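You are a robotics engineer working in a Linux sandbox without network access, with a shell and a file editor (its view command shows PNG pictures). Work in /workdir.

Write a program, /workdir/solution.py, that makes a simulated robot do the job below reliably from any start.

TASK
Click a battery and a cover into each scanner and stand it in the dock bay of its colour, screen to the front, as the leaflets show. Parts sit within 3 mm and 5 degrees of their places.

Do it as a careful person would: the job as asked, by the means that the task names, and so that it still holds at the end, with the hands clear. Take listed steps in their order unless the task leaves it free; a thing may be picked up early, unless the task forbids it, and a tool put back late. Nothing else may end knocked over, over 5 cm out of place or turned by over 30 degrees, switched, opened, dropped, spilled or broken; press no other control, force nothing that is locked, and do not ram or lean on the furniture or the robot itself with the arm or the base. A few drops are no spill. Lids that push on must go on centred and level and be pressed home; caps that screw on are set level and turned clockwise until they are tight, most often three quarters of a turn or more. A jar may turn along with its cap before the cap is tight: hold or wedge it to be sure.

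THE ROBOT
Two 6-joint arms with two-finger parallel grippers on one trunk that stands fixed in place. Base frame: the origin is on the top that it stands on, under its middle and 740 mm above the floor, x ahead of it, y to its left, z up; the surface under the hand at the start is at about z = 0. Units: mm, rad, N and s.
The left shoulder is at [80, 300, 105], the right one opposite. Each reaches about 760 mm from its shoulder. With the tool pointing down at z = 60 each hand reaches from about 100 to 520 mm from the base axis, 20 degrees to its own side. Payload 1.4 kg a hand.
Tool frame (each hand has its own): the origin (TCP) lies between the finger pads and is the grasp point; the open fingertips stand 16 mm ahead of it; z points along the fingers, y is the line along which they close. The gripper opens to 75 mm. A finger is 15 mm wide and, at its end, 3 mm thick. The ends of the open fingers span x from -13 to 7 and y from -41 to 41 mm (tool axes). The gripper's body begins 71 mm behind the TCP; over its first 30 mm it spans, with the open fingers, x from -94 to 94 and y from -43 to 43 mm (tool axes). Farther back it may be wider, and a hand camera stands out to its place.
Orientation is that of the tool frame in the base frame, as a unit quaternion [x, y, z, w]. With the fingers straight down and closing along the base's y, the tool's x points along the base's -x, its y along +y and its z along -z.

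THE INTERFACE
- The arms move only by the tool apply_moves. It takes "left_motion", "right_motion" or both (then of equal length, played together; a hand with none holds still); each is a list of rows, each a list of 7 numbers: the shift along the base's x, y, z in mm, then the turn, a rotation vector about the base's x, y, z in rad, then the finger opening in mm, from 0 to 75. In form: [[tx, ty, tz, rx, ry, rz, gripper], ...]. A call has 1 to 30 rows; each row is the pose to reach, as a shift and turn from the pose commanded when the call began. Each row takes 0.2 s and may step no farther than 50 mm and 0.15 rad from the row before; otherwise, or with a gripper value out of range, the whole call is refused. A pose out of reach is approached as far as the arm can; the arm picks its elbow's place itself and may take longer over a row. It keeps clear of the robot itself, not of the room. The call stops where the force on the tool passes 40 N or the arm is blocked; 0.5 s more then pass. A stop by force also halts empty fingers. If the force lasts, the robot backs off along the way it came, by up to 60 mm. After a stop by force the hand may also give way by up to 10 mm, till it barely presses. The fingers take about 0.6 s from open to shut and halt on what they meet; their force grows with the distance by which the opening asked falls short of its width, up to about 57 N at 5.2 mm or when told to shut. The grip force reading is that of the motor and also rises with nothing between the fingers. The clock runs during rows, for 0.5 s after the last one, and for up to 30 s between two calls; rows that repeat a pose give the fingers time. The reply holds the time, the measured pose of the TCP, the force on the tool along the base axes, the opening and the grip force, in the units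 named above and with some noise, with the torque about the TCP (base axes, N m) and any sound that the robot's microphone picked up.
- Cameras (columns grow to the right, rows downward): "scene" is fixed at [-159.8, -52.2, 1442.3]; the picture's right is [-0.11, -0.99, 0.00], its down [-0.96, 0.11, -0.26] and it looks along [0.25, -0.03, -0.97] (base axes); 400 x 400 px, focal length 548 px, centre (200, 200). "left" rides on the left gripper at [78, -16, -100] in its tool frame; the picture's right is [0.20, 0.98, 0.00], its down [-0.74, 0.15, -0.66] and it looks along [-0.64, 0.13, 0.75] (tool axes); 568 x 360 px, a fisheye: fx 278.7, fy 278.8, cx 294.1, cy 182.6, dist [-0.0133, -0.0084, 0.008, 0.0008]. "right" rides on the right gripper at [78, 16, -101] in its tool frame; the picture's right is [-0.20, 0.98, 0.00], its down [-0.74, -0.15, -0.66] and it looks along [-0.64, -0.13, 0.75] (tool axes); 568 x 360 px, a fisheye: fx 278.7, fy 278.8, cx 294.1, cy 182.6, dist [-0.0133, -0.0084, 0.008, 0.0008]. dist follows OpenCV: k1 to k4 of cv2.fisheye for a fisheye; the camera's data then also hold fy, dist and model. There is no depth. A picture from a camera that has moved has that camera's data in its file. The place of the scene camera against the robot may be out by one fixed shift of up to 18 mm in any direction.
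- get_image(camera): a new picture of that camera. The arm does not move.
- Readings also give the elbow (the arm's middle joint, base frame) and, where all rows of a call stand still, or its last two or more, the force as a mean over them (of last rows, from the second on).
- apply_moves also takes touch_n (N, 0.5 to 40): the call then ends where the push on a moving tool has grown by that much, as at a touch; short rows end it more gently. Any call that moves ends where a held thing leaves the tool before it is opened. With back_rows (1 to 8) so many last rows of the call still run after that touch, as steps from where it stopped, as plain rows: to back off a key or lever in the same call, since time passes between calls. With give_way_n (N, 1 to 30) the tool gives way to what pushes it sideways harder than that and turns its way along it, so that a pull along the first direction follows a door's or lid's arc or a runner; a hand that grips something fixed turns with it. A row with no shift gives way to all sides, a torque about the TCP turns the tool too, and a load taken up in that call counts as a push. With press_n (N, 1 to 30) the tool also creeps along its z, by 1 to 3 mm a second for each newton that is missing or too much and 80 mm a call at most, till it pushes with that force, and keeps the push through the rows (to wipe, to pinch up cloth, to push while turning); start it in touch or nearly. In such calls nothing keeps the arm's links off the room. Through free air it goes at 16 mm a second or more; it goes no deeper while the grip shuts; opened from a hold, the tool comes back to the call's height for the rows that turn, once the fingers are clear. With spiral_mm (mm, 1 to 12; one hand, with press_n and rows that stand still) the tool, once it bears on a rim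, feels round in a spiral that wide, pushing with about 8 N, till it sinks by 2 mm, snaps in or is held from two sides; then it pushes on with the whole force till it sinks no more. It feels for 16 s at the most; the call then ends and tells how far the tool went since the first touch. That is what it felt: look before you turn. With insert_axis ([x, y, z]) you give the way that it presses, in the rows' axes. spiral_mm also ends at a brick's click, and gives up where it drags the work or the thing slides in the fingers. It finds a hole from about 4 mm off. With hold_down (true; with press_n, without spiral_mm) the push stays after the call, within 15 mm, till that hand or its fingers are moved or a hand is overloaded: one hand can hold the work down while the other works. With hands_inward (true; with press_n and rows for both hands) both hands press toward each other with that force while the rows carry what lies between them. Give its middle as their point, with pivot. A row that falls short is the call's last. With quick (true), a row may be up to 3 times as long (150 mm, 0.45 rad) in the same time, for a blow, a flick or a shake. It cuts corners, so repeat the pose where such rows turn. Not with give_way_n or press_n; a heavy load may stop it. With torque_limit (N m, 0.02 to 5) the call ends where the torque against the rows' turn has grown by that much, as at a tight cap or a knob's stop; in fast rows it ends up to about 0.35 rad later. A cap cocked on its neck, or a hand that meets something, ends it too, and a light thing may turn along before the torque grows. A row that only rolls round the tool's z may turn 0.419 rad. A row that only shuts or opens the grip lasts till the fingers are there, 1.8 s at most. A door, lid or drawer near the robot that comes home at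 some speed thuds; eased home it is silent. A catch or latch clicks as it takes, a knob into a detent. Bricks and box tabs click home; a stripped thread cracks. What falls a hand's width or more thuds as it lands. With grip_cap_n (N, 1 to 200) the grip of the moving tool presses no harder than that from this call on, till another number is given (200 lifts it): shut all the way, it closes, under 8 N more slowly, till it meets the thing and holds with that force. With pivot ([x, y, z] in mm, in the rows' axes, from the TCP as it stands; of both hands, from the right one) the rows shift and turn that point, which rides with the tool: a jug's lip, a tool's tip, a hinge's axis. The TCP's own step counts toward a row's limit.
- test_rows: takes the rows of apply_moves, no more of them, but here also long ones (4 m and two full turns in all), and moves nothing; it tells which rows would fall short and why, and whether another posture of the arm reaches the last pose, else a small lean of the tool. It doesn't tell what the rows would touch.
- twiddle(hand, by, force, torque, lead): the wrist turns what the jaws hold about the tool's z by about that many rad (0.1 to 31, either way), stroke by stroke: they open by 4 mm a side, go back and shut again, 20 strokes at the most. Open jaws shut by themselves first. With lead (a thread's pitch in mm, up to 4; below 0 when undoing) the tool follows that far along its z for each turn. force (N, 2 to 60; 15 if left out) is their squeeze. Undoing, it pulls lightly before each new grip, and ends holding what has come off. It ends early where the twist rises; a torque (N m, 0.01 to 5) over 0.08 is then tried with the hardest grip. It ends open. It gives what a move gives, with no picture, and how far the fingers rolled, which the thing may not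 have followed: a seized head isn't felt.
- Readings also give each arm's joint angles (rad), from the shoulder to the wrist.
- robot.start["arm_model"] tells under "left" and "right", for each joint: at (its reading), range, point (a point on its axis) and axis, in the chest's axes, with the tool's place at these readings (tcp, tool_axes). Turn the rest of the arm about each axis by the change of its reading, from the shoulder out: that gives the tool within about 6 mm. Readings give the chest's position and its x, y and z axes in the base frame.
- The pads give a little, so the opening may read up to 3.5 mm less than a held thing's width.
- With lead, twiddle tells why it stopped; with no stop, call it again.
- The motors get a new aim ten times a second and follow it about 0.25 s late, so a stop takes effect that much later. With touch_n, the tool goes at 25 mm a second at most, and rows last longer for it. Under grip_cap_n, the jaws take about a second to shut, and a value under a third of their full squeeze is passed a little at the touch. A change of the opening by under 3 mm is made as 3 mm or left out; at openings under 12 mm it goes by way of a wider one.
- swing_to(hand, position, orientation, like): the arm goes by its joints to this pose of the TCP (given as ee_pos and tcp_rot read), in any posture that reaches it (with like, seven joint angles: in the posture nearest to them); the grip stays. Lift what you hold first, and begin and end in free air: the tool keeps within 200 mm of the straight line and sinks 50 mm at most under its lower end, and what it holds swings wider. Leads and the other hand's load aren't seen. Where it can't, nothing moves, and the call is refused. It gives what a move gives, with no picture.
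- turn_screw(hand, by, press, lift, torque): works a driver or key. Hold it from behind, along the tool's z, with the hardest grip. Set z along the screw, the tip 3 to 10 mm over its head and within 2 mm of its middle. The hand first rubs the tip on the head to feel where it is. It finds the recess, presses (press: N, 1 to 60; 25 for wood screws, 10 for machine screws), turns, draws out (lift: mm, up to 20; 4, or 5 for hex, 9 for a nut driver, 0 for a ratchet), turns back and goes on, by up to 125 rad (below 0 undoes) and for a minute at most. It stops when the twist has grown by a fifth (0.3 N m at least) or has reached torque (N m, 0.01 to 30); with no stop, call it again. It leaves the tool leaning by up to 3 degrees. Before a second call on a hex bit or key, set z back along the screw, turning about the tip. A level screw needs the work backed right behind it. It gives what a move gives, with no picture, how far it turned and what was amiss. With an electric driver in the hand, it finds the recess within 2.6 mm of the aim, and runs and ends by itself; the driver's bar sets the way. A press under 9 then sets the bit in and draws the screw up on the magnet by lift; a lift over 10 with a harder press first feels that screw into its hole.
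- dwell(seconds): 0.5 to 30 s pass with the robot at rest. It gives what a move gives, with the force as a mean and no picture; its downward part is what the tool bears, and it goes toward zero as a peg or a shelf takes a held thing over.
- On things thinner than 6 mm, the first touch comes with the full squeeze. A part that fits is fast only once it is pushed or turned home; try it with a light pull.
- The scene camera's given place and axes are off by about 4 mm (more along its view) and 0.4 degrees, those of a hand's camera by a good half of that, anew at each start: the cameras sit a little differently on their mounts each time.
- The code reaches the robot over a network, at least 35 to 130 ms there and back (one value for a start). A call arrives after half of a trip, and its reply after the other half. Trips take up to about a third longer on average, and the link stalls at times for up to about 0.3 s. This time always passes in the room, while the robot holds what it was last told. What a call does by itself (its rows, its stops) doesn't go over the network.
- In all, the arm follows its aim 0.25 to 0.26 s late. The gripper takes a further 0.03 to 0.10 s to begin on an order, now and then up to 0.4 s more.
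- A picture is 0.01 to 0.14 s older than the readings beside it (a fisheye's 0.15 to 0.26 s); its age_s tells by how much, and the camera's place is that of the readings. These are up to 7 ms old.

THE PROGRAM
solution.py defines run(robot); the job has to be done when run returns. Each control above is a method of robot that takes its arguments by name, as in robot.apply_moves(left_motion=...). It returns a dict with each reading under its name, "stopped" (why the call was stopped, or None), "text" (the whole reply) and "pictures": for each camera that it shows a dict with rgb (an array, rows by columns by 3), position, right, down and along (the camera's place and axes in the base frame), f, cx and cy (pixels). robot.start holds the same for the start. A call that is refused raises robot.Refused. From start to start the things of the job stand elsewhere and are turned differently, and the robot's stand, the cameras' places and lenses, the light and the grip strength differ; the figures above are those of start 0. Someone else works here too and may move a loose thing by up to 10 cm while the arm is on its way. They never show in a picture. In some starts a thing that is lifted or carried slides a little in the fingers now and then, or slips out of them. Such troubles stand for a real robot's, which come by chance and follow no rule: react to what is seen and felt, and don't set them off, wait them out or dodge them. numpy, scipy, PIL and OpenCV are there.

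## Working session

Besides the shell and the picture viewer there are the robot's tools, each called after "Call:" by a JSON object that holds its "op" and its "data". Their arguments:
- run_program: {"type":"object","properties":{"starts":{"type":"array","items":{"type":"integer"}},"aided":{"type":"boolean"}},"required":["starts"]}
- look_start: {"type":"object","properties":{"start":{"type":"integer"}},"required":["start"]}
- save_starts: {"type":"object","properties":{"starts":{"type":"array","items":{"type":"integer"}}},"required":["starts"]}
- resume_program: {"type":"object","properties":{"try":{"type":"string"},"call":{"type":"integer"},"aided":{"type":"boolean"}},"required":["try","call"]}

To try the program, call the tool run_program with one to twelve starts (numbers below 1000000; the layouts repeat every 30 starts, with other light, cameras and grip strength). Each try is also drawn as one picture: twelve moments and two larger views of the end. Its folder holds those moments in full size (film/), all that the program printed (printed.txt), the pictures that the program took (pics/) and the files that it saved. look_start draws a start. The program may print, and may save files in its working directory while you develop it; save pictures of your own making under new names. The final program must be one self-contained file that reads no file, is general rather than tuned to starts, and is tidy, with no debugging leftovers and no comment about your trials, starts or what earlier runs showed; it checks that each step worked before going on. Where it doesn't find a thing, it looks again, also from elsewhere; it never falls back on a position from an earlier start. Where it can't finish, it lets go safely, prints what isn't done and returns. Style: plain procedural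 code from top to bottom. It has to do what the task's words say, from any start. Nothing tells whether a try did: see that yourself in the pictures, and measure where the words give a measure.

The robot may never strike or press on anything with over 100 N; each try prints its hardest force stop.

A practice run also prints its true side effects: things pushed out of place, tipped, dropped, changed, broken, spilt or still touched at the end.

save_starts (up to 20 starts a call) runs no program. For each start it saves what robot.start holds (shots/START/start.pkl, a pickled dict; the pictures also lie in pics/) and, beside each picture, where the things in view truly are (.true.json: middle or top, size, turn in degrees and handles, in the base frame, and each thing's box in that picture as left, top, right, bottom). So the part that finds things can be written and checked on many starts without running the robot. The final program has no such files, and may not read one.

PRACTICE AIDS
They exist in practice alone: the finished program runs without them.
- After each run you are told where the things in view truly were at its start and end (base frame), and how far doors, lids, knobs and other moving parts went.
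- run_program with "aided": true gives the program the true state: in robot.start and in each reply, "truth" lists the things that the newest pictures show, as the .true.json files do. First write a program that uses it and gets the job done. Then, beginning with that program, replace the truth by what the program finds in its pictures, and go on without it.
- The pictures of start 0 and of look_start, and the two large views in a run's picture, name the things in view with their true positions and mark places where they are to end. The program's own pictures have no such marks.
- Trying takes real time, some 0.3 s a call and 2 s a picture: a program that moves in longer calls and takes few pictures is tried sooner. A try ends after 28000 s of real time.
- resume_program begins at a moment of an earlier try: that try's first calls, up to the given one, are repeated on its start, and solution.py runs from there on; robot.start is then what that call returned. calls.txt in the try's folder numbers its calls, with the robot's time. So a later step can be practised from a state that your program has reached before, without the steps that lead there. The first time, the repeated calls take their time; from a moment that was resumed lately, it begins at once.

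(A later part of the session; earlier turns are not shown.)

Call:
{"op": "run_program", "data": {"starts": [32,38,41,42,43,44], "aided": true}}

```text
start 32: the program ran to its end; ended at 517 s after 448 calls; force stops 0; side effects: none; picture: runs/018_start32/film.png
truly, at the start (base frame, mm): parcel scanner middle [261.0, -62.0, 14.0], turned -86.0 degrees; parcel scanner middle [322.0, -273.0, 14.0], turned -96.0 degrees; parcel scanner middle [274.0, 42.0, 14.0], turned -82.0 degrees; parcel scanner middle [318.0, -186.0, 14.0], turned -90.0 degrees; scanner battery middle [228.0, 131.0, 9.0], turned -49.0 degrees; battery cover middle [161.0, -327.0, 7.0], turned -95.0 degrees; scanner battery middle [183.0, 226.0, 9.0], turned -116.0 degrees; battery cover middle [151.0, -419.0, 7.0], turned -121.0 degrees; scanner battery middle [455.0, 185.0, 9.0], turned -86.0 degrees; battery cover middle [266.0, -356.0, 7.0], turned -80.0 degrees; scanner battery middle [445.0, 247.0, 9.0], turned -110.0 degrees; battery cover middle [348.0, -465.0, 7.0], turned -31.0 degrees; leaflet middle [604.0, -347.0, 133.0], turned -90.0 degrees; leaflet middle [603.0, 118.0, 133.0], turned -89.0 degrees; trial parcel middle [795.0, -452.0, 23.0], turned 83.0 degrees
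truly, at the end (base frame, mm): parcel scanner middle [460.0, 19.0, 87.0], turned 92.0 degrees; parcel scanner middle [298.0, -15.0, 14.0], turned -85.0 degrees; parcel scanner middle [274.0, 43.0, 14.0], turned -82.0 degrees; parcel scanner middle [318.0, -186.0, 14.0], turned -90.0 degrees; battery cover middle [161.0, -327.0, 7.0], turned -95.0 degrees; scanner battery middle [298.0, -14.0, 20.0], turned -85.0 degrees; battery cover middle [151.0, -419.0, 7.0], turned -121.0 degrees; scanner battery middle [455.0, 185.0, 9.0], turned -86.0 degrees; battery cover middle [266.0, -356.0, 7.0], turned -80.0 degrees; scanner battery middle [445.0, 247.0, 9.0], turned -110.0 degrees; battery cover middle [471.0, 20.0, 87.0], turned -88.0 degrees; leaflet middle [604.0, -347.0, 133.0], turned -90.0 degrees; leaflet middle [603.0, 118.0, 133.0], turned -89.0 degrees
Trouble: the scanner is not where it was
Trouble: the battery is not seen in the fingers
Trouble: the scanner cannot be taken, or has no place to go
Trouble: the scanner cannot be taken, or has no place to go
Trouble: the scanner cannot be taken, or has no place to go
Trouble: the scanner cannot be taken, or has no place to go
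Trouble: the scanner cannot be taken, or has no place to go
Trouble: the scanner cannot be taken, or has no place to go
Trouble: the scanner cannot be taken, or has no place to go
Trouble: the scanner cannot be taken, or has no place to go
Trouble: the scanner cannot be taken, or has no place to go
Trouble: the scanner cannot be taken, or has no place to go
Trouble: the scanner cannot be taken, or has no place to go
Trouble: the scanner cannot be taken, or has no place to go
Trouble: the scanner cannot be taken, or has no place to go
Trouble: the scanner cannot be taken, or has no place to go
Trouble: the scanner cannot be taken, or has no place to go
Trouble: the scanner cannot be taken, or has no place to go
Trouble: the scanner cannot be taken, or has no place to go
Trouble: the scanner cannot be taken, or has no place to go
Trouble: the scanner cannot be taken, or has no place to go
Trouble: the scanner cannot be taken, or has no place to go
Trouble: the scanner cannot be taken, or has no place to go
Trouble: the scanner cannot be taken, or has no place to go
Trouble: the scanner cannot be taken, or has no place to go
Trouble: the scanner cannot be taken, or has no place to go
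Trouble: the scanner cannot be taken, or has no place to go
Trouble: the scanner cannot be taken, or has no place to go
Trouble: the scanner cannot be taken, or has no place to go
Trouble: the scanner cannot be taken, or has no place to go
Trouble: the scanner cannot be taken, or has no place to go
Trouble: the scanner cannot be taken, or has no place to go
Trouble: the scanner cannot be taken, or has no place to go
Trouble: the scanner cannot be taken, or has no place to go
Trouble: the scanner cannot be taken, or has no place to go
Trouble: the scanner cannot be taken, or has no place to go
Not done: the scanners yellow, green, blue

start 38: the program ran to its end; ended at 2549 s after 1716 calls; force stops 1, the hardest at 41 N; side effects: none; picture: runs/018_start38/film.png
truly, at the start (base frame, mm): parcel scanner middle [316.0, 185.0, 14.0], turned -78.0 degrees; parcel scanner middle [281.0, -21.0, 14.0], turned -92.0 degrees; parcel scanner middle [270.0, 300.0, 14.0], turned -76.0 degrees; parcel scanner middle [245.0, 67.0, 14.0], turned -90.0 degrees; scanner battery middle [267.0, 392.0, 9.0], turned -133.0 degrees; battery cover middle [108.0, 24.0, 7.0], turned -92.0 degrees; scanner battery middle [201.0, 481.0, 9.0], turned -97.0 degrees; battery cover middle [228.0, -174.0, 7.0], turned -80.0 degrees; scanner battery middle [433.0, 374.0, 9.0], turned -81.0 degrees; battery cover middle [335.0, -102.0, 7.0], turned -94.0 degrees; scanner battery middle [309.0, 482.0, 9.0], turned 98.0 degrees; battery cover middle [441.0, -144.0, 7.0], turned -120.0 degrees; leaflet middle [610.0, 390.0, 133.0], turned -91.0 degrees; leaflet middle [614.0, -102.0, 133.0], turned -90.0 degrees; trial parcel middle [805.0, -367.0, 80.0], turned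 84.0 degrees; trial parcel middle [795.0, -202.0, 23.0], turned 83.0 degrees
truly, at the end (base frame, mm): parcel scanner middle [279.0, 373.0, 32.0], turned 62.0 degrees; parcel scanner middle [317.0, -240.0, 14.0], turned -63.0 degrees; parcel scanner middle [270.0, 300.0, 14.0], turned -76.0 degrees; parcel scanner middle [216.0, 26.0, 14.0], turned 47.0 degrees; battery cover middle [98.0, 25.0, 7.0], turned -93.0 degrees; scanner battery middle [201.0, 481.0, 9.0], turned -97.0 degrees; battery cover middle [228.0, -174.0, 7.0], turned -80.0 degrees; scanner battery middle [433.0, 374.0, 9.0], turned -81.0 degrees; battery cover middle [216.0, 26.0, 25.0], turned 47.0 degrees; scanner battery middle [309.0, 482.0, 9.0], turned 98.0 degrees; battery cover middle [441.0, -144.0, 7.0], turned -120.0 degrees; leaflet middle [610.0, 390.0, 133.0], turned -91.0 degrees; leaflet middle [614.0, -102.0, 133.0], turned -90.0 degrees
Trouble: the battery did not click in
Trouble: the scanner is not where it was
Trouble: the scanner is not to be seen
Trouble: the scanner is not to be seen
Trouble: the scanner is not to be seen
Trouble: the scanner is not to be seen
Trouble: the scanner is not to be seen
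Trouble: the scanner is not to be seen
Trouble: the scanner is not to be seen
Trouble: the scanner is not to be seen
Trouble: the scanner is not to be seen
Trouble: the scanner is not to be seen
Trouble: the left arm is held up
Trouble: the left arm is held up
Trouble: the scanner is not where it was
Trouble: the scanner is not where it was
Trouble: the scanner is not where it was
Trouble: the scanner is not where it was
Trouble: the scanner is not where it was
Trouble: the scanner is not where it was
Trouble: the scanner is not where it was
Trouble: the scanner is not where it was
Trouble: the scanner is not where it was
Trouble: the scanner is not where it was
Trouble: the scanner is not where it was
Trouble: the scanner is not where it was
Trouble: the scanner is not where it was
Trouble: the scanner is not where it was
Trouble: the scanner is not where it was
Trouble: the scanner is not where it was
Trouble: the scanner is not where it was
Trouble: the scanner is not where it was
Trouble: the scanner is not where it was
Trouble: the scanner is not where it was
Trouble: the scanner is not where it was
Trouble: the scanner is not where it was
Trouble: the move was stopped: stopped in row 4 (left hand): the held thing left the tool; the commanded pose is now the measured one
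Trouble: the fingers do not get down beside the scanner
Trouble: the move was stopped: stopped in row 10 (left hand): the held thing left the tool; the commanded pose is now the measured one
Trouble: the scanner cannot be taken, or has no place to go
Trouble: the scanner cannot be taken, or has no place to go
Trouble: the scanner cannot be taken, or has no place to go
Trouble: the scanner cannot be taken, or has no place to go
Trouble: the scanner cannot be taken, or has no place to go
Trouble: the scanner cannot be taken, or has no place to go
Trouble: the scanner cannot be taken, or has no place to go
Trouble: the scanner cannot be taken, or has no place to go
Trouble: the scanner cannot be taken, or has no place to go
Not done: the scanners red, yellow, green, blue

start 41: the program ran to its end; ended at 2720 s after 1846 calls; force stops 0; side effects: scan cover3 is still touched; picture: runs/018_start41/film.png
truly, at the start (base frame, mm): parcel scanner middle [287.0, 89.0, 14.0], turned -95.0 degrees; parcel scanner middle [253.0, -98.0, 14.0], turned -86.0 degrees; parcel scanner middle [253.0, 203.0, 14.0], turned -108.0 degrees; parcel scanner middle [283.0, 0.0, 14.0], turned -84.0 degrees; scanner battery middle [262.0, 303.0, 9.0], turned -78.0 degrees; battery cover middle [243.0, -190.0, 7.0], turned -81.0 degrees; scanner battery middle [255.0, 398.0, 9.0], turned -80.0 degrees; battery cover middle [256.0, -300.0, 7.0], turned -86.0 degrees; scanner battery middle [407.0, 273.0, 9.0], turned -85.0 degrees; battery cover middle [347.0, -205.0, 7.0], turned -55.0 degrees; scanner battery middle [422.0, 436.0, 9.0], turned -159.0 degrees; battery cover middle [371.0, -355.0, 7.0], turned 162.0 degrees; leaflet middle [602.0, 277.0,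 133.0], turned -88.0 degrees; leaflet middle [605.0, -185.0, 133.0], turned -92.0 degrees; trial parcel middle [795.0, 348.0, 25.0], turned 98.0 degrees
truly, at the end (base frame, mm): parcel scanner middle [314.0, -396.0, 45.0], turned 0.0 degrees; parcel scanner middle [253.0, -98.0, 14.0], turned -86.0 degrees; parcel scanner middle [253.0, 203.0, 14.0], turned -108.0 degrees; parcel scanner middle [283.0, -5.0, 14.0], turned -89.0 degrees; battery cover middle [243.0, -189.0, 7.0], turned -81.0 degrees; scanner battery middle [255.0, 398.0, 9.0], turned -80.0 degrees; battery cover middle [220.0, -384.0, 7.0], turned -131.0 degrees; scanner battery middle [407.0, 273.0, 9.0], turned -85.0 degrees; battery cover middle [357.0, -195.0, 7.0], turned -46.0 degrees; scanner battery middle [422.0, 436.0, 9.0], turned -159.0 degrees; battery cover middle [314.0, -396.0, 56.0], turned -180.0 degrees; leaflet middle [605.0, -185.0, 133.0], turned -92.0 degrees; leaflet middle [602.0, 277.0, 133.0], turned -88.0 degrees
Trouble: the scanner is not where it was
Trouble: the scanner is not to be seen
Trouble: the scanner is not to be seen
Trouble: the scanner is not to be seen
Trouble: the scanner is not to be seen
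Trouble: the scanner is not to be seen
Trouble: the scanner is not to be seen
Trouble: the scanner is not to be seen
Trouble: the scanner is not to be seen
Trouble: the scanner is not to be seen
Trouble: the scanner is not to be seen
Trouble: the scanner is not to be seen
Trouble: the right arm is held up
Trouble: the right arm is held up
Trouble: the right arm is held up
Trouble: the right arm is held up
Trouble: the right arm is held up
Trouble: the right arm is held up
Trouble: the right arm is held up
Trouble: the right arm is held up
Trouble: the right arm is held up
Trouble: the right arm is held up
Trouble: the right arm is held up
Trouble: the cover is not seen in the fingers
Trouble: the cover is not seen in the fingers
Trouble: the cover is not seen in the fingers
Trouble: the cover is not seen in the fingers
Trouble: the cover is not seen in the fingers
Trouble: the right arm is held up
Trouble: the right arm is held up
Trouble: the right arm is held up
Trouble: the right arm is held up
Trouble: the right arm is held up
Trouble: the right arm is held up
Trouble: the right arm is held up
Trouble: the right arm is held up
Trouble: the right arm is held up
Trouble: the right arm is held up
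Trouble: the move was stopped: the pose is out of reach
Trouble: the right arm is held up
Trouble: the move was stopped: the pose is out of reach
Trouble: the right arm is held up
Trouble: the right arm is held up
Trouble: the right arm is held up
Trouble: the move was stopped: the pose is out of reach
Trouble: the right arm is held up
Trouble: the right arm is held up
Trouble: the right arm is held up
Trouble: no clear way for the right hand
Trouble: the right arm is held up
Trouble: the right arm is held up
Not done: the scanners red, yellow, green, blue

start 42: the program ran to its end; ended at 2306 s after 1828 calls; force stops 1, the hardest at 42 N; side effects: scan battery1 is still touched; picture: runs/018_start42/film.png
truly, at the start (base frame, mm): parcel scanner middle [240.0, 174.0, 14.0], turned -89.0 degrees; parcel scanner middle [312.0, -24.0, 14.0], turned -85.0 degrees; parcel scanner middle [291.0, 267.0, 14.0], turned 91.0 degrees; parcel scanner middle [253.0, 74.0, 14.0], turned -81.0 degrees; scanner battery middle [199.0, 409.0, 9.0], turned -90.0 degrees; battery cover middle [141.0, -25.0, 7.0], turned -114.0 degrees; scanner battery middle [195.0, 493.0, 9.0], turned -85.0 degrees; battery cover middle [209.0, -194.0, 7.0], turned -85.0 degrees; scanner battery middle [243.0, 343.0, 9.0], turned -87.0 degrees; battery cover middle [330.0, -110.0, 7.0], turned -103.0 degrees; scanner battery middle [308.0, 478.0, 9.0], turned -57.0 degrees; battery cover middle [364.0, -232.0, 7.0], turned -84.0 degrees; leaflet middle [604.0, 373.0, 133.0], turned -90.0 degrees; leaflet middle [604.0, -97.0, 133.0], turned -90.0 degrees; trial parcel middle [805.0, -367.0, 80.0], turned 84.0 degrees; trial parcel middle [795.0, -202.0, 23.0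], turned 83.0 degrees
truly, at the end (base frame, mm): parcel scanner middle [460.0, 268.0, 87.0], turned 91.0 degrees; parcel scanner middle [460.0, 182.0, 87.0], turned 90.0 degrees; parcel scanner middle [286.0, -51.0, 45.0], turned -140.0 degrees; parcel scanner middle [252.0, 77.0, 14.0], turned -81.0 degrees; battery cover middle [141.0, -25.0, 7.0], turned -114.0 degrees; scanner battery middle [286.0, -51.0, 55.0], turned -140.0 degrees; battery cover middle [209.0, -194.0, 7.0], turned -85.0 degrees; battery cover middle [471.0, 268.0, 87.0], turned 91.0 degrees; scanner battery middle [308.0, 478.0, 9.0], turned -57.0 degrees; battery cover middle [472.0, 182.0, 87.0], turned 90.0 degrees; leaflet middle [604.0, -97.0, 133.0], turned -90.0 degrees
Trouble: the left arm is held up
Trouble: the left arm is held up
Trouble: the battery did not click in
Trouble: the scanner is not where it was
Trouble: the scanner is not to be seen
Trouble: the scanner is not to be seen
Trouble: the scanner is not to be seen
Trouble: the scanner is not to be seen
Trouble: the scanner is not to be seen
Trouble: the scanner is not to be seen
Trouble: the scanner is not to be seen
Trouble: the battery did not click in
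Trouble: the scanner is not where it was
Trouble: the scanner is not where it was
Trouble: the scanner is not where it was
Trouble: the scanner is not where it was
Trouble: the scanner is not where it was
Trouble: the scanner is not where it was
Trouble: the scanner is not where it was
Trouble: the scanner is not where it was
Trouble: the scanner is not where it was
Trouble: the scanner is not where it was
Trouble: the scanner is not where it was
Trouble: the scanner is not where it was
Trouble: the scanner is not where it was
Trouble: the left arm is held up
Trouble: the left arm is held up
Trouble: the left arm is held up
Not done: the scanners green, blue

start 43: the program ran to its end; ended at 2201 s after 1701 calls; force stops 1, the hardest at 41 N; side effects: scan battery2 is still touched; picture: runs/018_start43/film.png
truly, at the start (base frame, mm): parcel scanner middle [321.0, -26.0, 14.0], turned -97.0 degrees; parcel scanner middle [250.0, -201.0, 14.0], turned -98.0 degrees; parcel scanner middle [235.0, 74.0, 14.0], turned -103.0 degrees; parcel scanner middle [325.0, -114.0, 14.0], turned -91.0 degrees; scanner battery middle [253.0, 171.0, 9.0], turned -71.0 degrees; battery cover middle [237.0, -296.0, 7.0], turned -78.0 degrees; scanner battery middle [161.0, 177.0, 9.0], turned -66.0 degrees; battery cover middle [373.0, -496.0, 7.0], turned -91.0 degrees; scanner battery middle [445.0, 236.0, 9.0], turned -119.0 degrees; battery cover middle [357.0, -300.0, 7.0], turned -60.0 degrees; scanner battery middle [340.0, 220.0, 9.0], turned -114.0 degrees; battery cover middle [386.0, -401.0, 7.0], turned -71.0 degrees; leaflet middle [608.0, -301.0, 133.0], turned -91.0 degrees; leaflet middle [606.0, 197.0, 133.0], turned -90.0 degrees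; trial parcel middle [795.0, 248.0, 25.0], turned 98.0 degrees; trial parcel middle [795.0, -402.0, 23.0], turned 83.0 degrees
truly, at the end (base frame, mm): parcel scanner middle [465.0, 69.0, 87.0], turned 90.0 degrees; parcel scanner middle [460.0, -19.0, 87.0], turned 88.0 degrees; parcel scanner middle [460.0, -106.0, 87.0], turned 89.0 degrees; parcel scanner middle [284.0, 212.0, 48.0], turned -61.0 degrees; battery cover middle [471.0, -106.0, 87.0], turned 89.0 degrees; battery cover middle [471.0, -20.0, 87.0], turned 88.0 degrees; scanner battery middle [285.0, 212.0, 57.0], turned -61.0 degrees; battery cover middle [476.0, 69.0, 86.0], turned 90.0 degrees; battery cover middle [386.0, -401.0, 7.0], turned -71.0 degrees; leaflet middle [606.0, 197.0, 133.0], turned -90.0 degrees; leaflet middle [608.0, -301.0, 133.0], turned -91.0 degrees
Trouble: the fingers do not get down beside the cover
Trouble: the battery did not click in
Trouble: the scanner is not where it was
Trouble: the scanner is not to be seen
Trouble: the scanner is not to be seen
Trouble: the scanner is not to be seen
Trouble: the scanner is not to be seen
Trouble: the scanner is not to be seen
Trouble: the scanner is not to be seen
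Trouble: the scanner is not to be seen
Trouble: the scanner is not to be seen
Trouble: the scanner is not to be seen
Trouble: the scanner is not to be seen
Trouble: the left arm is held up
Trouble: the left arm is held up
Trouble: the left arm is held up
Not done: the scanners blue

start 44: the program ran to its end; ended at 2134 s after 1532 calls; force stops 0; side effects: scan yellow is still touched; scan battery2 is still touched; picture: runs/018_start44/film.png
truly, at the start (base frame, mm): parcel scanner middle [263.0, 94.0, 14.0], turned 79.0 degrees; parcel scanner middle [263.0, -110.0, 14.0], turned -88.0 degrees; parcel scanner middle [304.0, 205.0, 14.0], turned -96.0 degrees; parcel scanner middle [291.0, 3.0, 14.0], turned -87.0 degrees; scanner battery middle [145.0, 230.0, 9.0], turned -118.0 degrees; battery cover middle [176.0, -199.0, 7.0], turned -124.0 degrees; scanner battery middle [254.0, 397.0, 9.0], turned -124.0 degrees; battery cover middle [231.0, -340.0, 7.0], turned -59.0 degrees; scanner battery middle [355.0, 295.0, 9.0], turned -90.0 degrees; battery cover middle [440.0, -241.0, 7.0], turned -109.0 degrees; scanner battery middle [445.0, 397.0, 9.0], turned -87.0 degrees; battery cover middle [305.0, -215.0, 7.0], turned -178.0 degrees; leaflet middle [604.0, 273.0, 133.0], turned -90.0 degrees; leaflet middle [604.0, -197.0, 133.0], turned -90.0 degrees; trial parcel middle [795.0, 348.0, 25.0], turned 98.0 degrees
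truly, at the end (base frame, mm): parcel scanner middle [462.0, 169.0, 87.0], turned 91.0 degrees; parcel scanner middle [256.0, 119.0, 59.0], turned -159.0 degrees; parcel scanner middle [304.0, 205.0, 14.0], turned -96.0 degrees; parcel scanner middle [291.0, 3.0, 14.0], turned -87.0 degrees; scanner battery middle [145.0, 230.0, 9.0], turned -118.0 degrees; battery cover middle [176.0, -199.0, 7.0], turned -124.0 degrees; battery cover middle [231.0, -340.0, 7.0], turned -59.0 degrees; scanner battery middle [256.0, 119.0, 67.0], turned -160.0 degrees; battery cover middle [440.0, -241.0, 7.0], turned -109.0 degrees; scanner battery middle [445.0, 397.0, 9.0], turned -87.0 degrees; battery cover middle [473.0, 169.0, 87.0], turned 91.0 degrees; leaflet middle [604.0, -197.0, 133.0], turned -90.0 degrees; leaflet middle [604.0, 273.0, 133.0], turned -90.0 degrees
Trouble: the scanner is not where it was
Trouble: the battery did not click in
Trouble: the scanner is not where it was
Trouble: the scanner is not to be seen
Trouble: the scanner is not to be seen
Trouble: the scanner is not to be seen
Trouble: the scanner is not to be seen
Trouble: the scanner is not to be seen
Trouble: the scanner is not to be seen
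Trouble: the scanner is not to be seen
Trouble: the scanner is not to be seen
Trouble: the scanner is not to be seen
Trouble: the scanner is not to be seen
Trouble: the scanner is not where it was
Trouble: the scanner is not where it was
Trouble: the scanner is not where it was
Trouble: the scanner is not where it was
Trouble: the scanner is not where it was
Trouble: the scanner is not where it was
Trouble: the scanner is not where it was
Trouble: the scanner is not where it was
Trouble: the scanner is not where it was
Trouble: the scanner is not where it was
Trouble: the scanner is not where it was
Trouble: the scanner is not where it was
Trouble: the scanner is not where it was
Trouble: the scanner is not where it was
Trouble: the scanner is not where it was
Trouble: the scanner is not where it was
Trouble: the scanner is not where it was
Trouble: the scanner is not where it was
Trouble: the scanner is not where it was
Trouble: the scanner is not where it was
Trouble: the scanner is not where it was
Trouble: the scanner is not where it was
Trouble: the scanner is not where it was
Trouble: the scanner is not where it was
Trouble: the left arm is held up
Trouble: the left arm is held up
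Trouble: the left arm is held up
Not done: the scanners yellow, green, blue
```

```bash
cd /workdir
ctx(){ f=runs/$1/out.txt; n=$(grep -n "TROUBLE $2" $f | head -1 | cut -d: -f1); echo "== $1"; sed -n "$((n-$3)),$((n+1))p" $f | grep -v -E ' hold q(0\.[89]|1\.)' | cut -c1-190; }
ctx 018_start38 'the battery did not click' 32; ctx 018_start43 'the battery did not click' 30; ctx 018_start41 'the scanner is not where' 22
```

```text
== 018_start38
  87  109   97   servo left redscanner[260. -21.] fn 0.7
  88  109   98    look redscanner[260. -21.] q0.99 s0.49 change [ 2.28  0.17  2.81  0.1  -0.53 -0.1 ] REL [-5.4  1.6 10.2  1.   1.5  0.3] F [ 1.7 -3.2 -0.8]
  91  112  100    nudge 4.0 -> 0.4 in 2
  92  112  101    look redscanner[260. -21.] q1.00 s0.52 change [-1.   -0.48  0.48 -0.2  -0.01  0.13] REL [ 0.7  0.5 13.2 -0.2  0.2  0.1] F [-1.5  1.3  0.2]
  93  114  101    nudge 0.9 -> 0.3 in 1
  94  114  102    look redscanner[260. -21.] q0.98 s0.52 change [ 0.4  -0.06  0.2  -0.06 -0.11  0.07] REL [-0.5  0.  13.3 -0.3  0.5 -0. ] F [-0.5  0.4 -0.6]
  96  116  104   look redscanner[260. -21.] q1.00 s0.50 change [-0.63 -0.91 -0.05 -0.14  0.04  0.17] REL [-0.1  0.4  6.8  0.2  0.2 -0.2] F [-0.5 -0.5  5.1]
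  98  117  106   look redscanner[260. -21.] q1.00 s0.53 change [-0.29 -0.14  0.2  -0.03 -0.03  0.05] REL [-0.1  0.5  5.4  0.3  0.2 -0.2] F [-0.5 -0.4  4.2]
 100  119  107   look redscanner[260. -21.] q1.00 s0.53 change [ 0.02 -0.07  0.21 -0.   -0.06 -0.02] REL [-0.1  0.5  3.9  0.4  0.3 -0.2] F [-0.4 -0.5  9.7]
 102  121  109   look redscanner[260. -21.] q1.00 s0.52 change [-0.09 -0.18 -0.02 -0.01 -0.02 -0.05] REL [-0.1  0.5  3.2  0.4  0.3 -0.1] F [-1.5  0.  11.2]
 104  122  111   look redscanner[260. -21.] q0.95 s0.53 change [-0.2  -0.52 -0.88 -0.03  0.09  0.09] REL [-0.1  0.4  1.7  0.1 -0.1 -0.1] F [ 0.8 -1.  17.7]
 106  124  113   look redscanner[260. -21.] q0.95 s0.53 change [-0.51 -0.45 -0.42 -0.04  0.06  0.02] REL [-0.   0.4  1.7  0.1 -0.  -0.1] F [ 0.5 -2.4 20.6]
 108  126  115   look redscanner[260. -21.] q0.95 s0.53 change [-0.46 -0.37 -0.67 -0.04  0.08 -0.  ] REL [-0.   0.4  1.7  0.1 -0.1 -0.1] F [-0.5 -0.5 23. ]
 110  128  117   look redscanner[259. -21.] q0.95 s0.52 change [-1.06 -1.18 -0.81 -0.13  0.16 -0.06] REL [-0.1  0.5  1.4 -0.  -0.  -0.1] F [-2.3  1.5 26.9]
 112  129  119   look redscanner[259. -21.] q0.95 s0.52 change [-1.73 -1.45 -2.33 -0.18  0.36 -0.03] REL [-0.1  0.6  0.8 -0.2  0.1 -0.1] F [-1.5  0.5 28.5]
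 114  131  121   look redscanner[259. -21.] q0.95 s0.52 change [-0.98 -0.64 -1.59 -0.21  0.24  0.01] REL [-0.1  0.5  1.4 -0.1 -0.  -0.1] F [-0.5 -0.8 32.1]
 116  133  123   look redscanner[259. -21.] q0.95 s0.53 change [-0.79 -0.65 -1.53 -0.18  0.22  0.04] REL [-0.1  0.5  1.4 -0.  -0.1 -0.1] F [ 0.8 -1.  36.6]
 117  135  125   STOP stopped in row 5 (left hand): the force on the tool passed its limit at 41 N (the readings are from after the stop); the commanded pose is now the measured one
 117  135  125   TROUBLE the battery did not click in
 117  135  125   truth s(258,-18,14 -90/0) s(317,-240,14 -63/0) s(270,300,14 -76/0) s(245,67,14 -90/0) b(258,-18,21 -90/1) c(108,24,7 -92/0) b(201,481,9 -97/0) c(228,-174,7 -80/0) b(433,374,
== 018_start43
 589  603  516   travel left [259.   1.  69.] [..]
 591  606  518   servo left bluescanner[261.   1.] fn 3
 592  606  518    look bluescanner[261.   1.] q1.00 s0.45 change [ 0.06 -0.68  1.   -0.11 -0.12  0.01] REL [-1.2  0.4 32.5  0.9  0.5 -0.3] F [ 1.2 -0.3  1.1]
 593  607  519   servo left bluescanner[261.   1.] fn 0.7
 594  607  520    look bluescanner[261.   1.] q1.00 s0.48 change [-0.26 -0.2   0.37 -0.15  0.05  0.03] REL [-0.1  0.5 14.   0.  -0.2  0.2] F [-1.4 -0.2  0.8]
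 596  609  522   look bluescanner[261.   1.] q1.00 s0.46 change [ 0.67  0.57  0.89  0.04 -0.15  0.19] REL [ 0.  -0.1  8.9 -0.  -0.5  0.1] F [ 0.2 -1.   4.3]
 598  611  523   look bluescanner[261.   1.] q0.99 s0.47 change [ 0.11  0.15  0.27 -0.02 -0.01 -0.  ] REL [ 0.  -0.1  7.9  0.  -0.4  0.1] F [-1.4  0.9  5.9]
 600  613  525   look bluescanner[262.   1.] q1.00 s0.50 change [-0.52 -0.54 -0.38 -0.19  0.1  -0.05] REL [-0.1 -0.1  5.5 -0.1 -0.2  0.2] F [-0.7  1.4 10.1]
 602  614  527   look bluescanner[262.   1.] q1.00 s0.50 change [-0.22 -0.17 -0.08 -0.06 -0.03  0.  ] REL [-0.  -0.1  4.6 -0.  -0.1  0.2] F [-0.1  0.9 14.5]
 604  616  529   look bluescanner[262.   1.] q0.99 s0.50 change [-0.25 -0.22 -0.26 -0.04  0.    0.03] REL [ 0.  -0.1  3.8 -0.1  0.1  0.2] F [-1.3  0.8 16.8]
 606  618  530   look bluescanner[262.   1.] q0.97 s0.50 change [-0.31 -0.29 -0.14 -0.04  0.01 -0.01] REL [-0.  -0.2  2.3 -0.3  0.3  0.2] F [ 0.2 -0.9 22. ]
 608  620  533   look bluescanner[262.   1.] q0.97 s0.50 change [-0.03 -0.08  0.02 -0.05 -0.   -0.02] REL [-0.  -0.1  2.2 -0.2  0.3  0.2] F [-1.5 -0.9 24.8]
 610  621  534   look bluescanner[261.   2.] q0.99 s0.50 change [-1.18 -1.1  -1.31 -0.19  0.22 -0.03] REL [-0.1 -0.   1.9 -0.2  0.2  0.2] F [ 0.9 -1.7 28.8]
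 612  623  536   look bluescanner[262.   1.] q1.00 s0.50 change [-0.51 -0.6  -2.54 -0.26  0.28  0.01] REL [-0.   0.2  1.5  0.   0.   0.3] F [ 2.1 -3.3 31.7]
 614  625  538   look bluescanner[262.   1.] q0.97 s0.50 change [-0.13  0.05 -0.76 -0.1   0.07  0.02] REL [-0.  -0.   2.   0.1 -0.   0.2] F [ 1.4 -1.2 35.4]
 616  626  540   look bluescanner[262.   1.] q0.97 s0.50 change [-0.25 -0.17 -0.73 -0.11  0.1   0.  ] REL [-0.   0.   1.9  0.1 -0.   0.2] F [ 1.1 -1.8 40.3]
 617  627  541   STOP stopped in row 2 (left hand): the force on the tool passed its limit at 41 N (the readings are from after the stop); the commanded pose is now the measured one
 617  627  541   TROUBLE the battery did not click in
 617  627  541   truth s(465,69,87 90/94) s(460,-19,87 88/90) s(460,-106,87 89/90) s(262,1,14 -89/0) b(470,69,87 90/94) c(471,-106,87 89/90) b(465,-106,87 89/90) c(471,-20,87 88/90) b(262,1,
== 018_start41
  96  104  101    look redscanner[288.  91.] q0.95 s0.26 change [-0.    0.05  0.27 -0.05  0.03 -0.18] REL [-0.1 -0.2  5.5  0.2 -0.4  0.6] F [-0.1 -0.3 -1.1]
  98  105  103   look redscanner[288.  91.] q1.00 s0.24 change [-0.17 -0.16 -0.74 -0.08 -0.05 -0.03] REL [-2.6  0.9  3.4  0.8  0.4  0.8] F [0.2 1.1 3.9]
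 100  107  105   look redscanner[288.  91.] q1.00 s0.24 change [ 0.31 -0.04 -0.23 -0.06 -0.04 -0.02] REL [-2.6  0.9  3.4  0.8  0.4  0.8] F [1.8 4.  8.7]
 102  109  107   look redscanner[288.  91.] q1.00 s0.25 change [ 0.06  0.04 -0.02 -0.02 -0.    0.12] REL [-2.6  0.9  3.4  0.8  0.4  0.7] F [-0.4 -0.5  9.3]
 104  111  110   look redscanner[288.  91.] q1.00 s0.25 change [ 0.62  0.09 -0.92 -0.06 -0.13 -0.  ] REL [-2.7  1.   3.2  0.8  0.5  0.6] F [-1.5  0.  12.4]
 106  113  112   look redscanner[288.  91.] q1.00 s0.25 change [ 0.6  -0.42 -0.64 -0.07 -0.11  0.14] REL [-2.8  1.1  3.2  0.9  0.5  0.3] F [-0.6  1.7 16.7]
 108  115  115   hold q0.79 s0.68 gap 51.5 change [ 0.04 -0.04  0.13  0.01 -0.01  0.02]
 110  116  116   hold q0.75 s0.68 gap 51.5 change [0.02 0.08 0.37 0.34 0.   0.  ]
 110  116  117   look redscanner[288.  91.] q0.92 s0.30 change [-2.94  2.07  2.93  1.27  0.53  0.28] REL [ 0.3 -0.2  0.3 -0.2 -0.1 -0.2] F [-2.9 -0.3 19. ]
 112  118  119   hold q0.73 s0.63 gap 51.5 change [ 0.    0.04  0.    0.03  0.02 -0.05]
 112  118  119   look redscanner[288.  91.] q0.92 s0.28 change [ 1.04 -0.8  -1.67 -0.13 -0.25 -0.14] REL [ 0.2 -0.2  0.3 -0.2  0.  -0.1] F [-2.5 -1.3 21.7]
 114  120  121   hold q0.67 s0.49 gap 51.5 change [ 0.08  0.37  0.05 -0.58 -0.01 -0.  ]
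 114  120  121   look redscanner[288.  91.] q0.92 s0.30 change [ 0.61 -0.58 -0.59 -0.03 -0.06  0.09] REL [ 0.3  0.3  0.2 -1.  -0.  -0.2] F [-2.5 -2.6 24.5]
 116  122  124   hold q0.64 s0.48 gap 51.5 change [-0.    0.13 -0.09 -0.02  0.    0.01]
 118  123  125   hold q0.63 s0.48 gap 51.5 change [-0.   -0.01  0.   -0.    0.   -0.  ]
 119  124  128   survey right 12 -> 12 BbCC
 119  124  128   look redscanner[289.  89.] q0.00 s0.00 change [ 1.56 -1.05 -4.46 -0.34 -0.22  0.  ] REL [ 0.3  0.3  0.3 -0.9 -0.1 -0.2] F [ 2.5  3.6 30.1]
 119  124  128   TROUBLE the scanner is not where it was
 119  124  128   truth s(287,88,14 -95/0) s(253,-98,14 -86/0) s(253,203,14 -108/0) s(283,0,14 -84/0) b(287,88,19 -95/0) c(243,-190,7 -81/0) b(255,398,9 -80/0) c(256,-300,7 -86/0) b(407,273,9
```

```bash
cd /workdir && ls && wc -l src/*.py dev_log.py
```

```text
ba.py
ba2.py
base_x.py
cam.py
dev.sh
dev_log.py
dev_survey.py
dev_x5.py
dev_x6.py
dev_x9.py
ed.py
fba.py
fr.py
fr2.py
kerr.py
kin.py
lg.sh
mont.py
off.py
out.txt
pics
runs
selfc.py
sh.py
shots
sn.py
solution.py
src
start0
tmp
vis.py
x1.py
x2.py
x3.py
x4.py
  107 src/10_head.py
  458 src/20_arm.py
  241 src/30_cam.py
  297 src/40_look.py
  155 src/50_plan.py
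  252 src/60_act.py
  138 src/70_job.py
   90 dev_log.py
 1738 total
```

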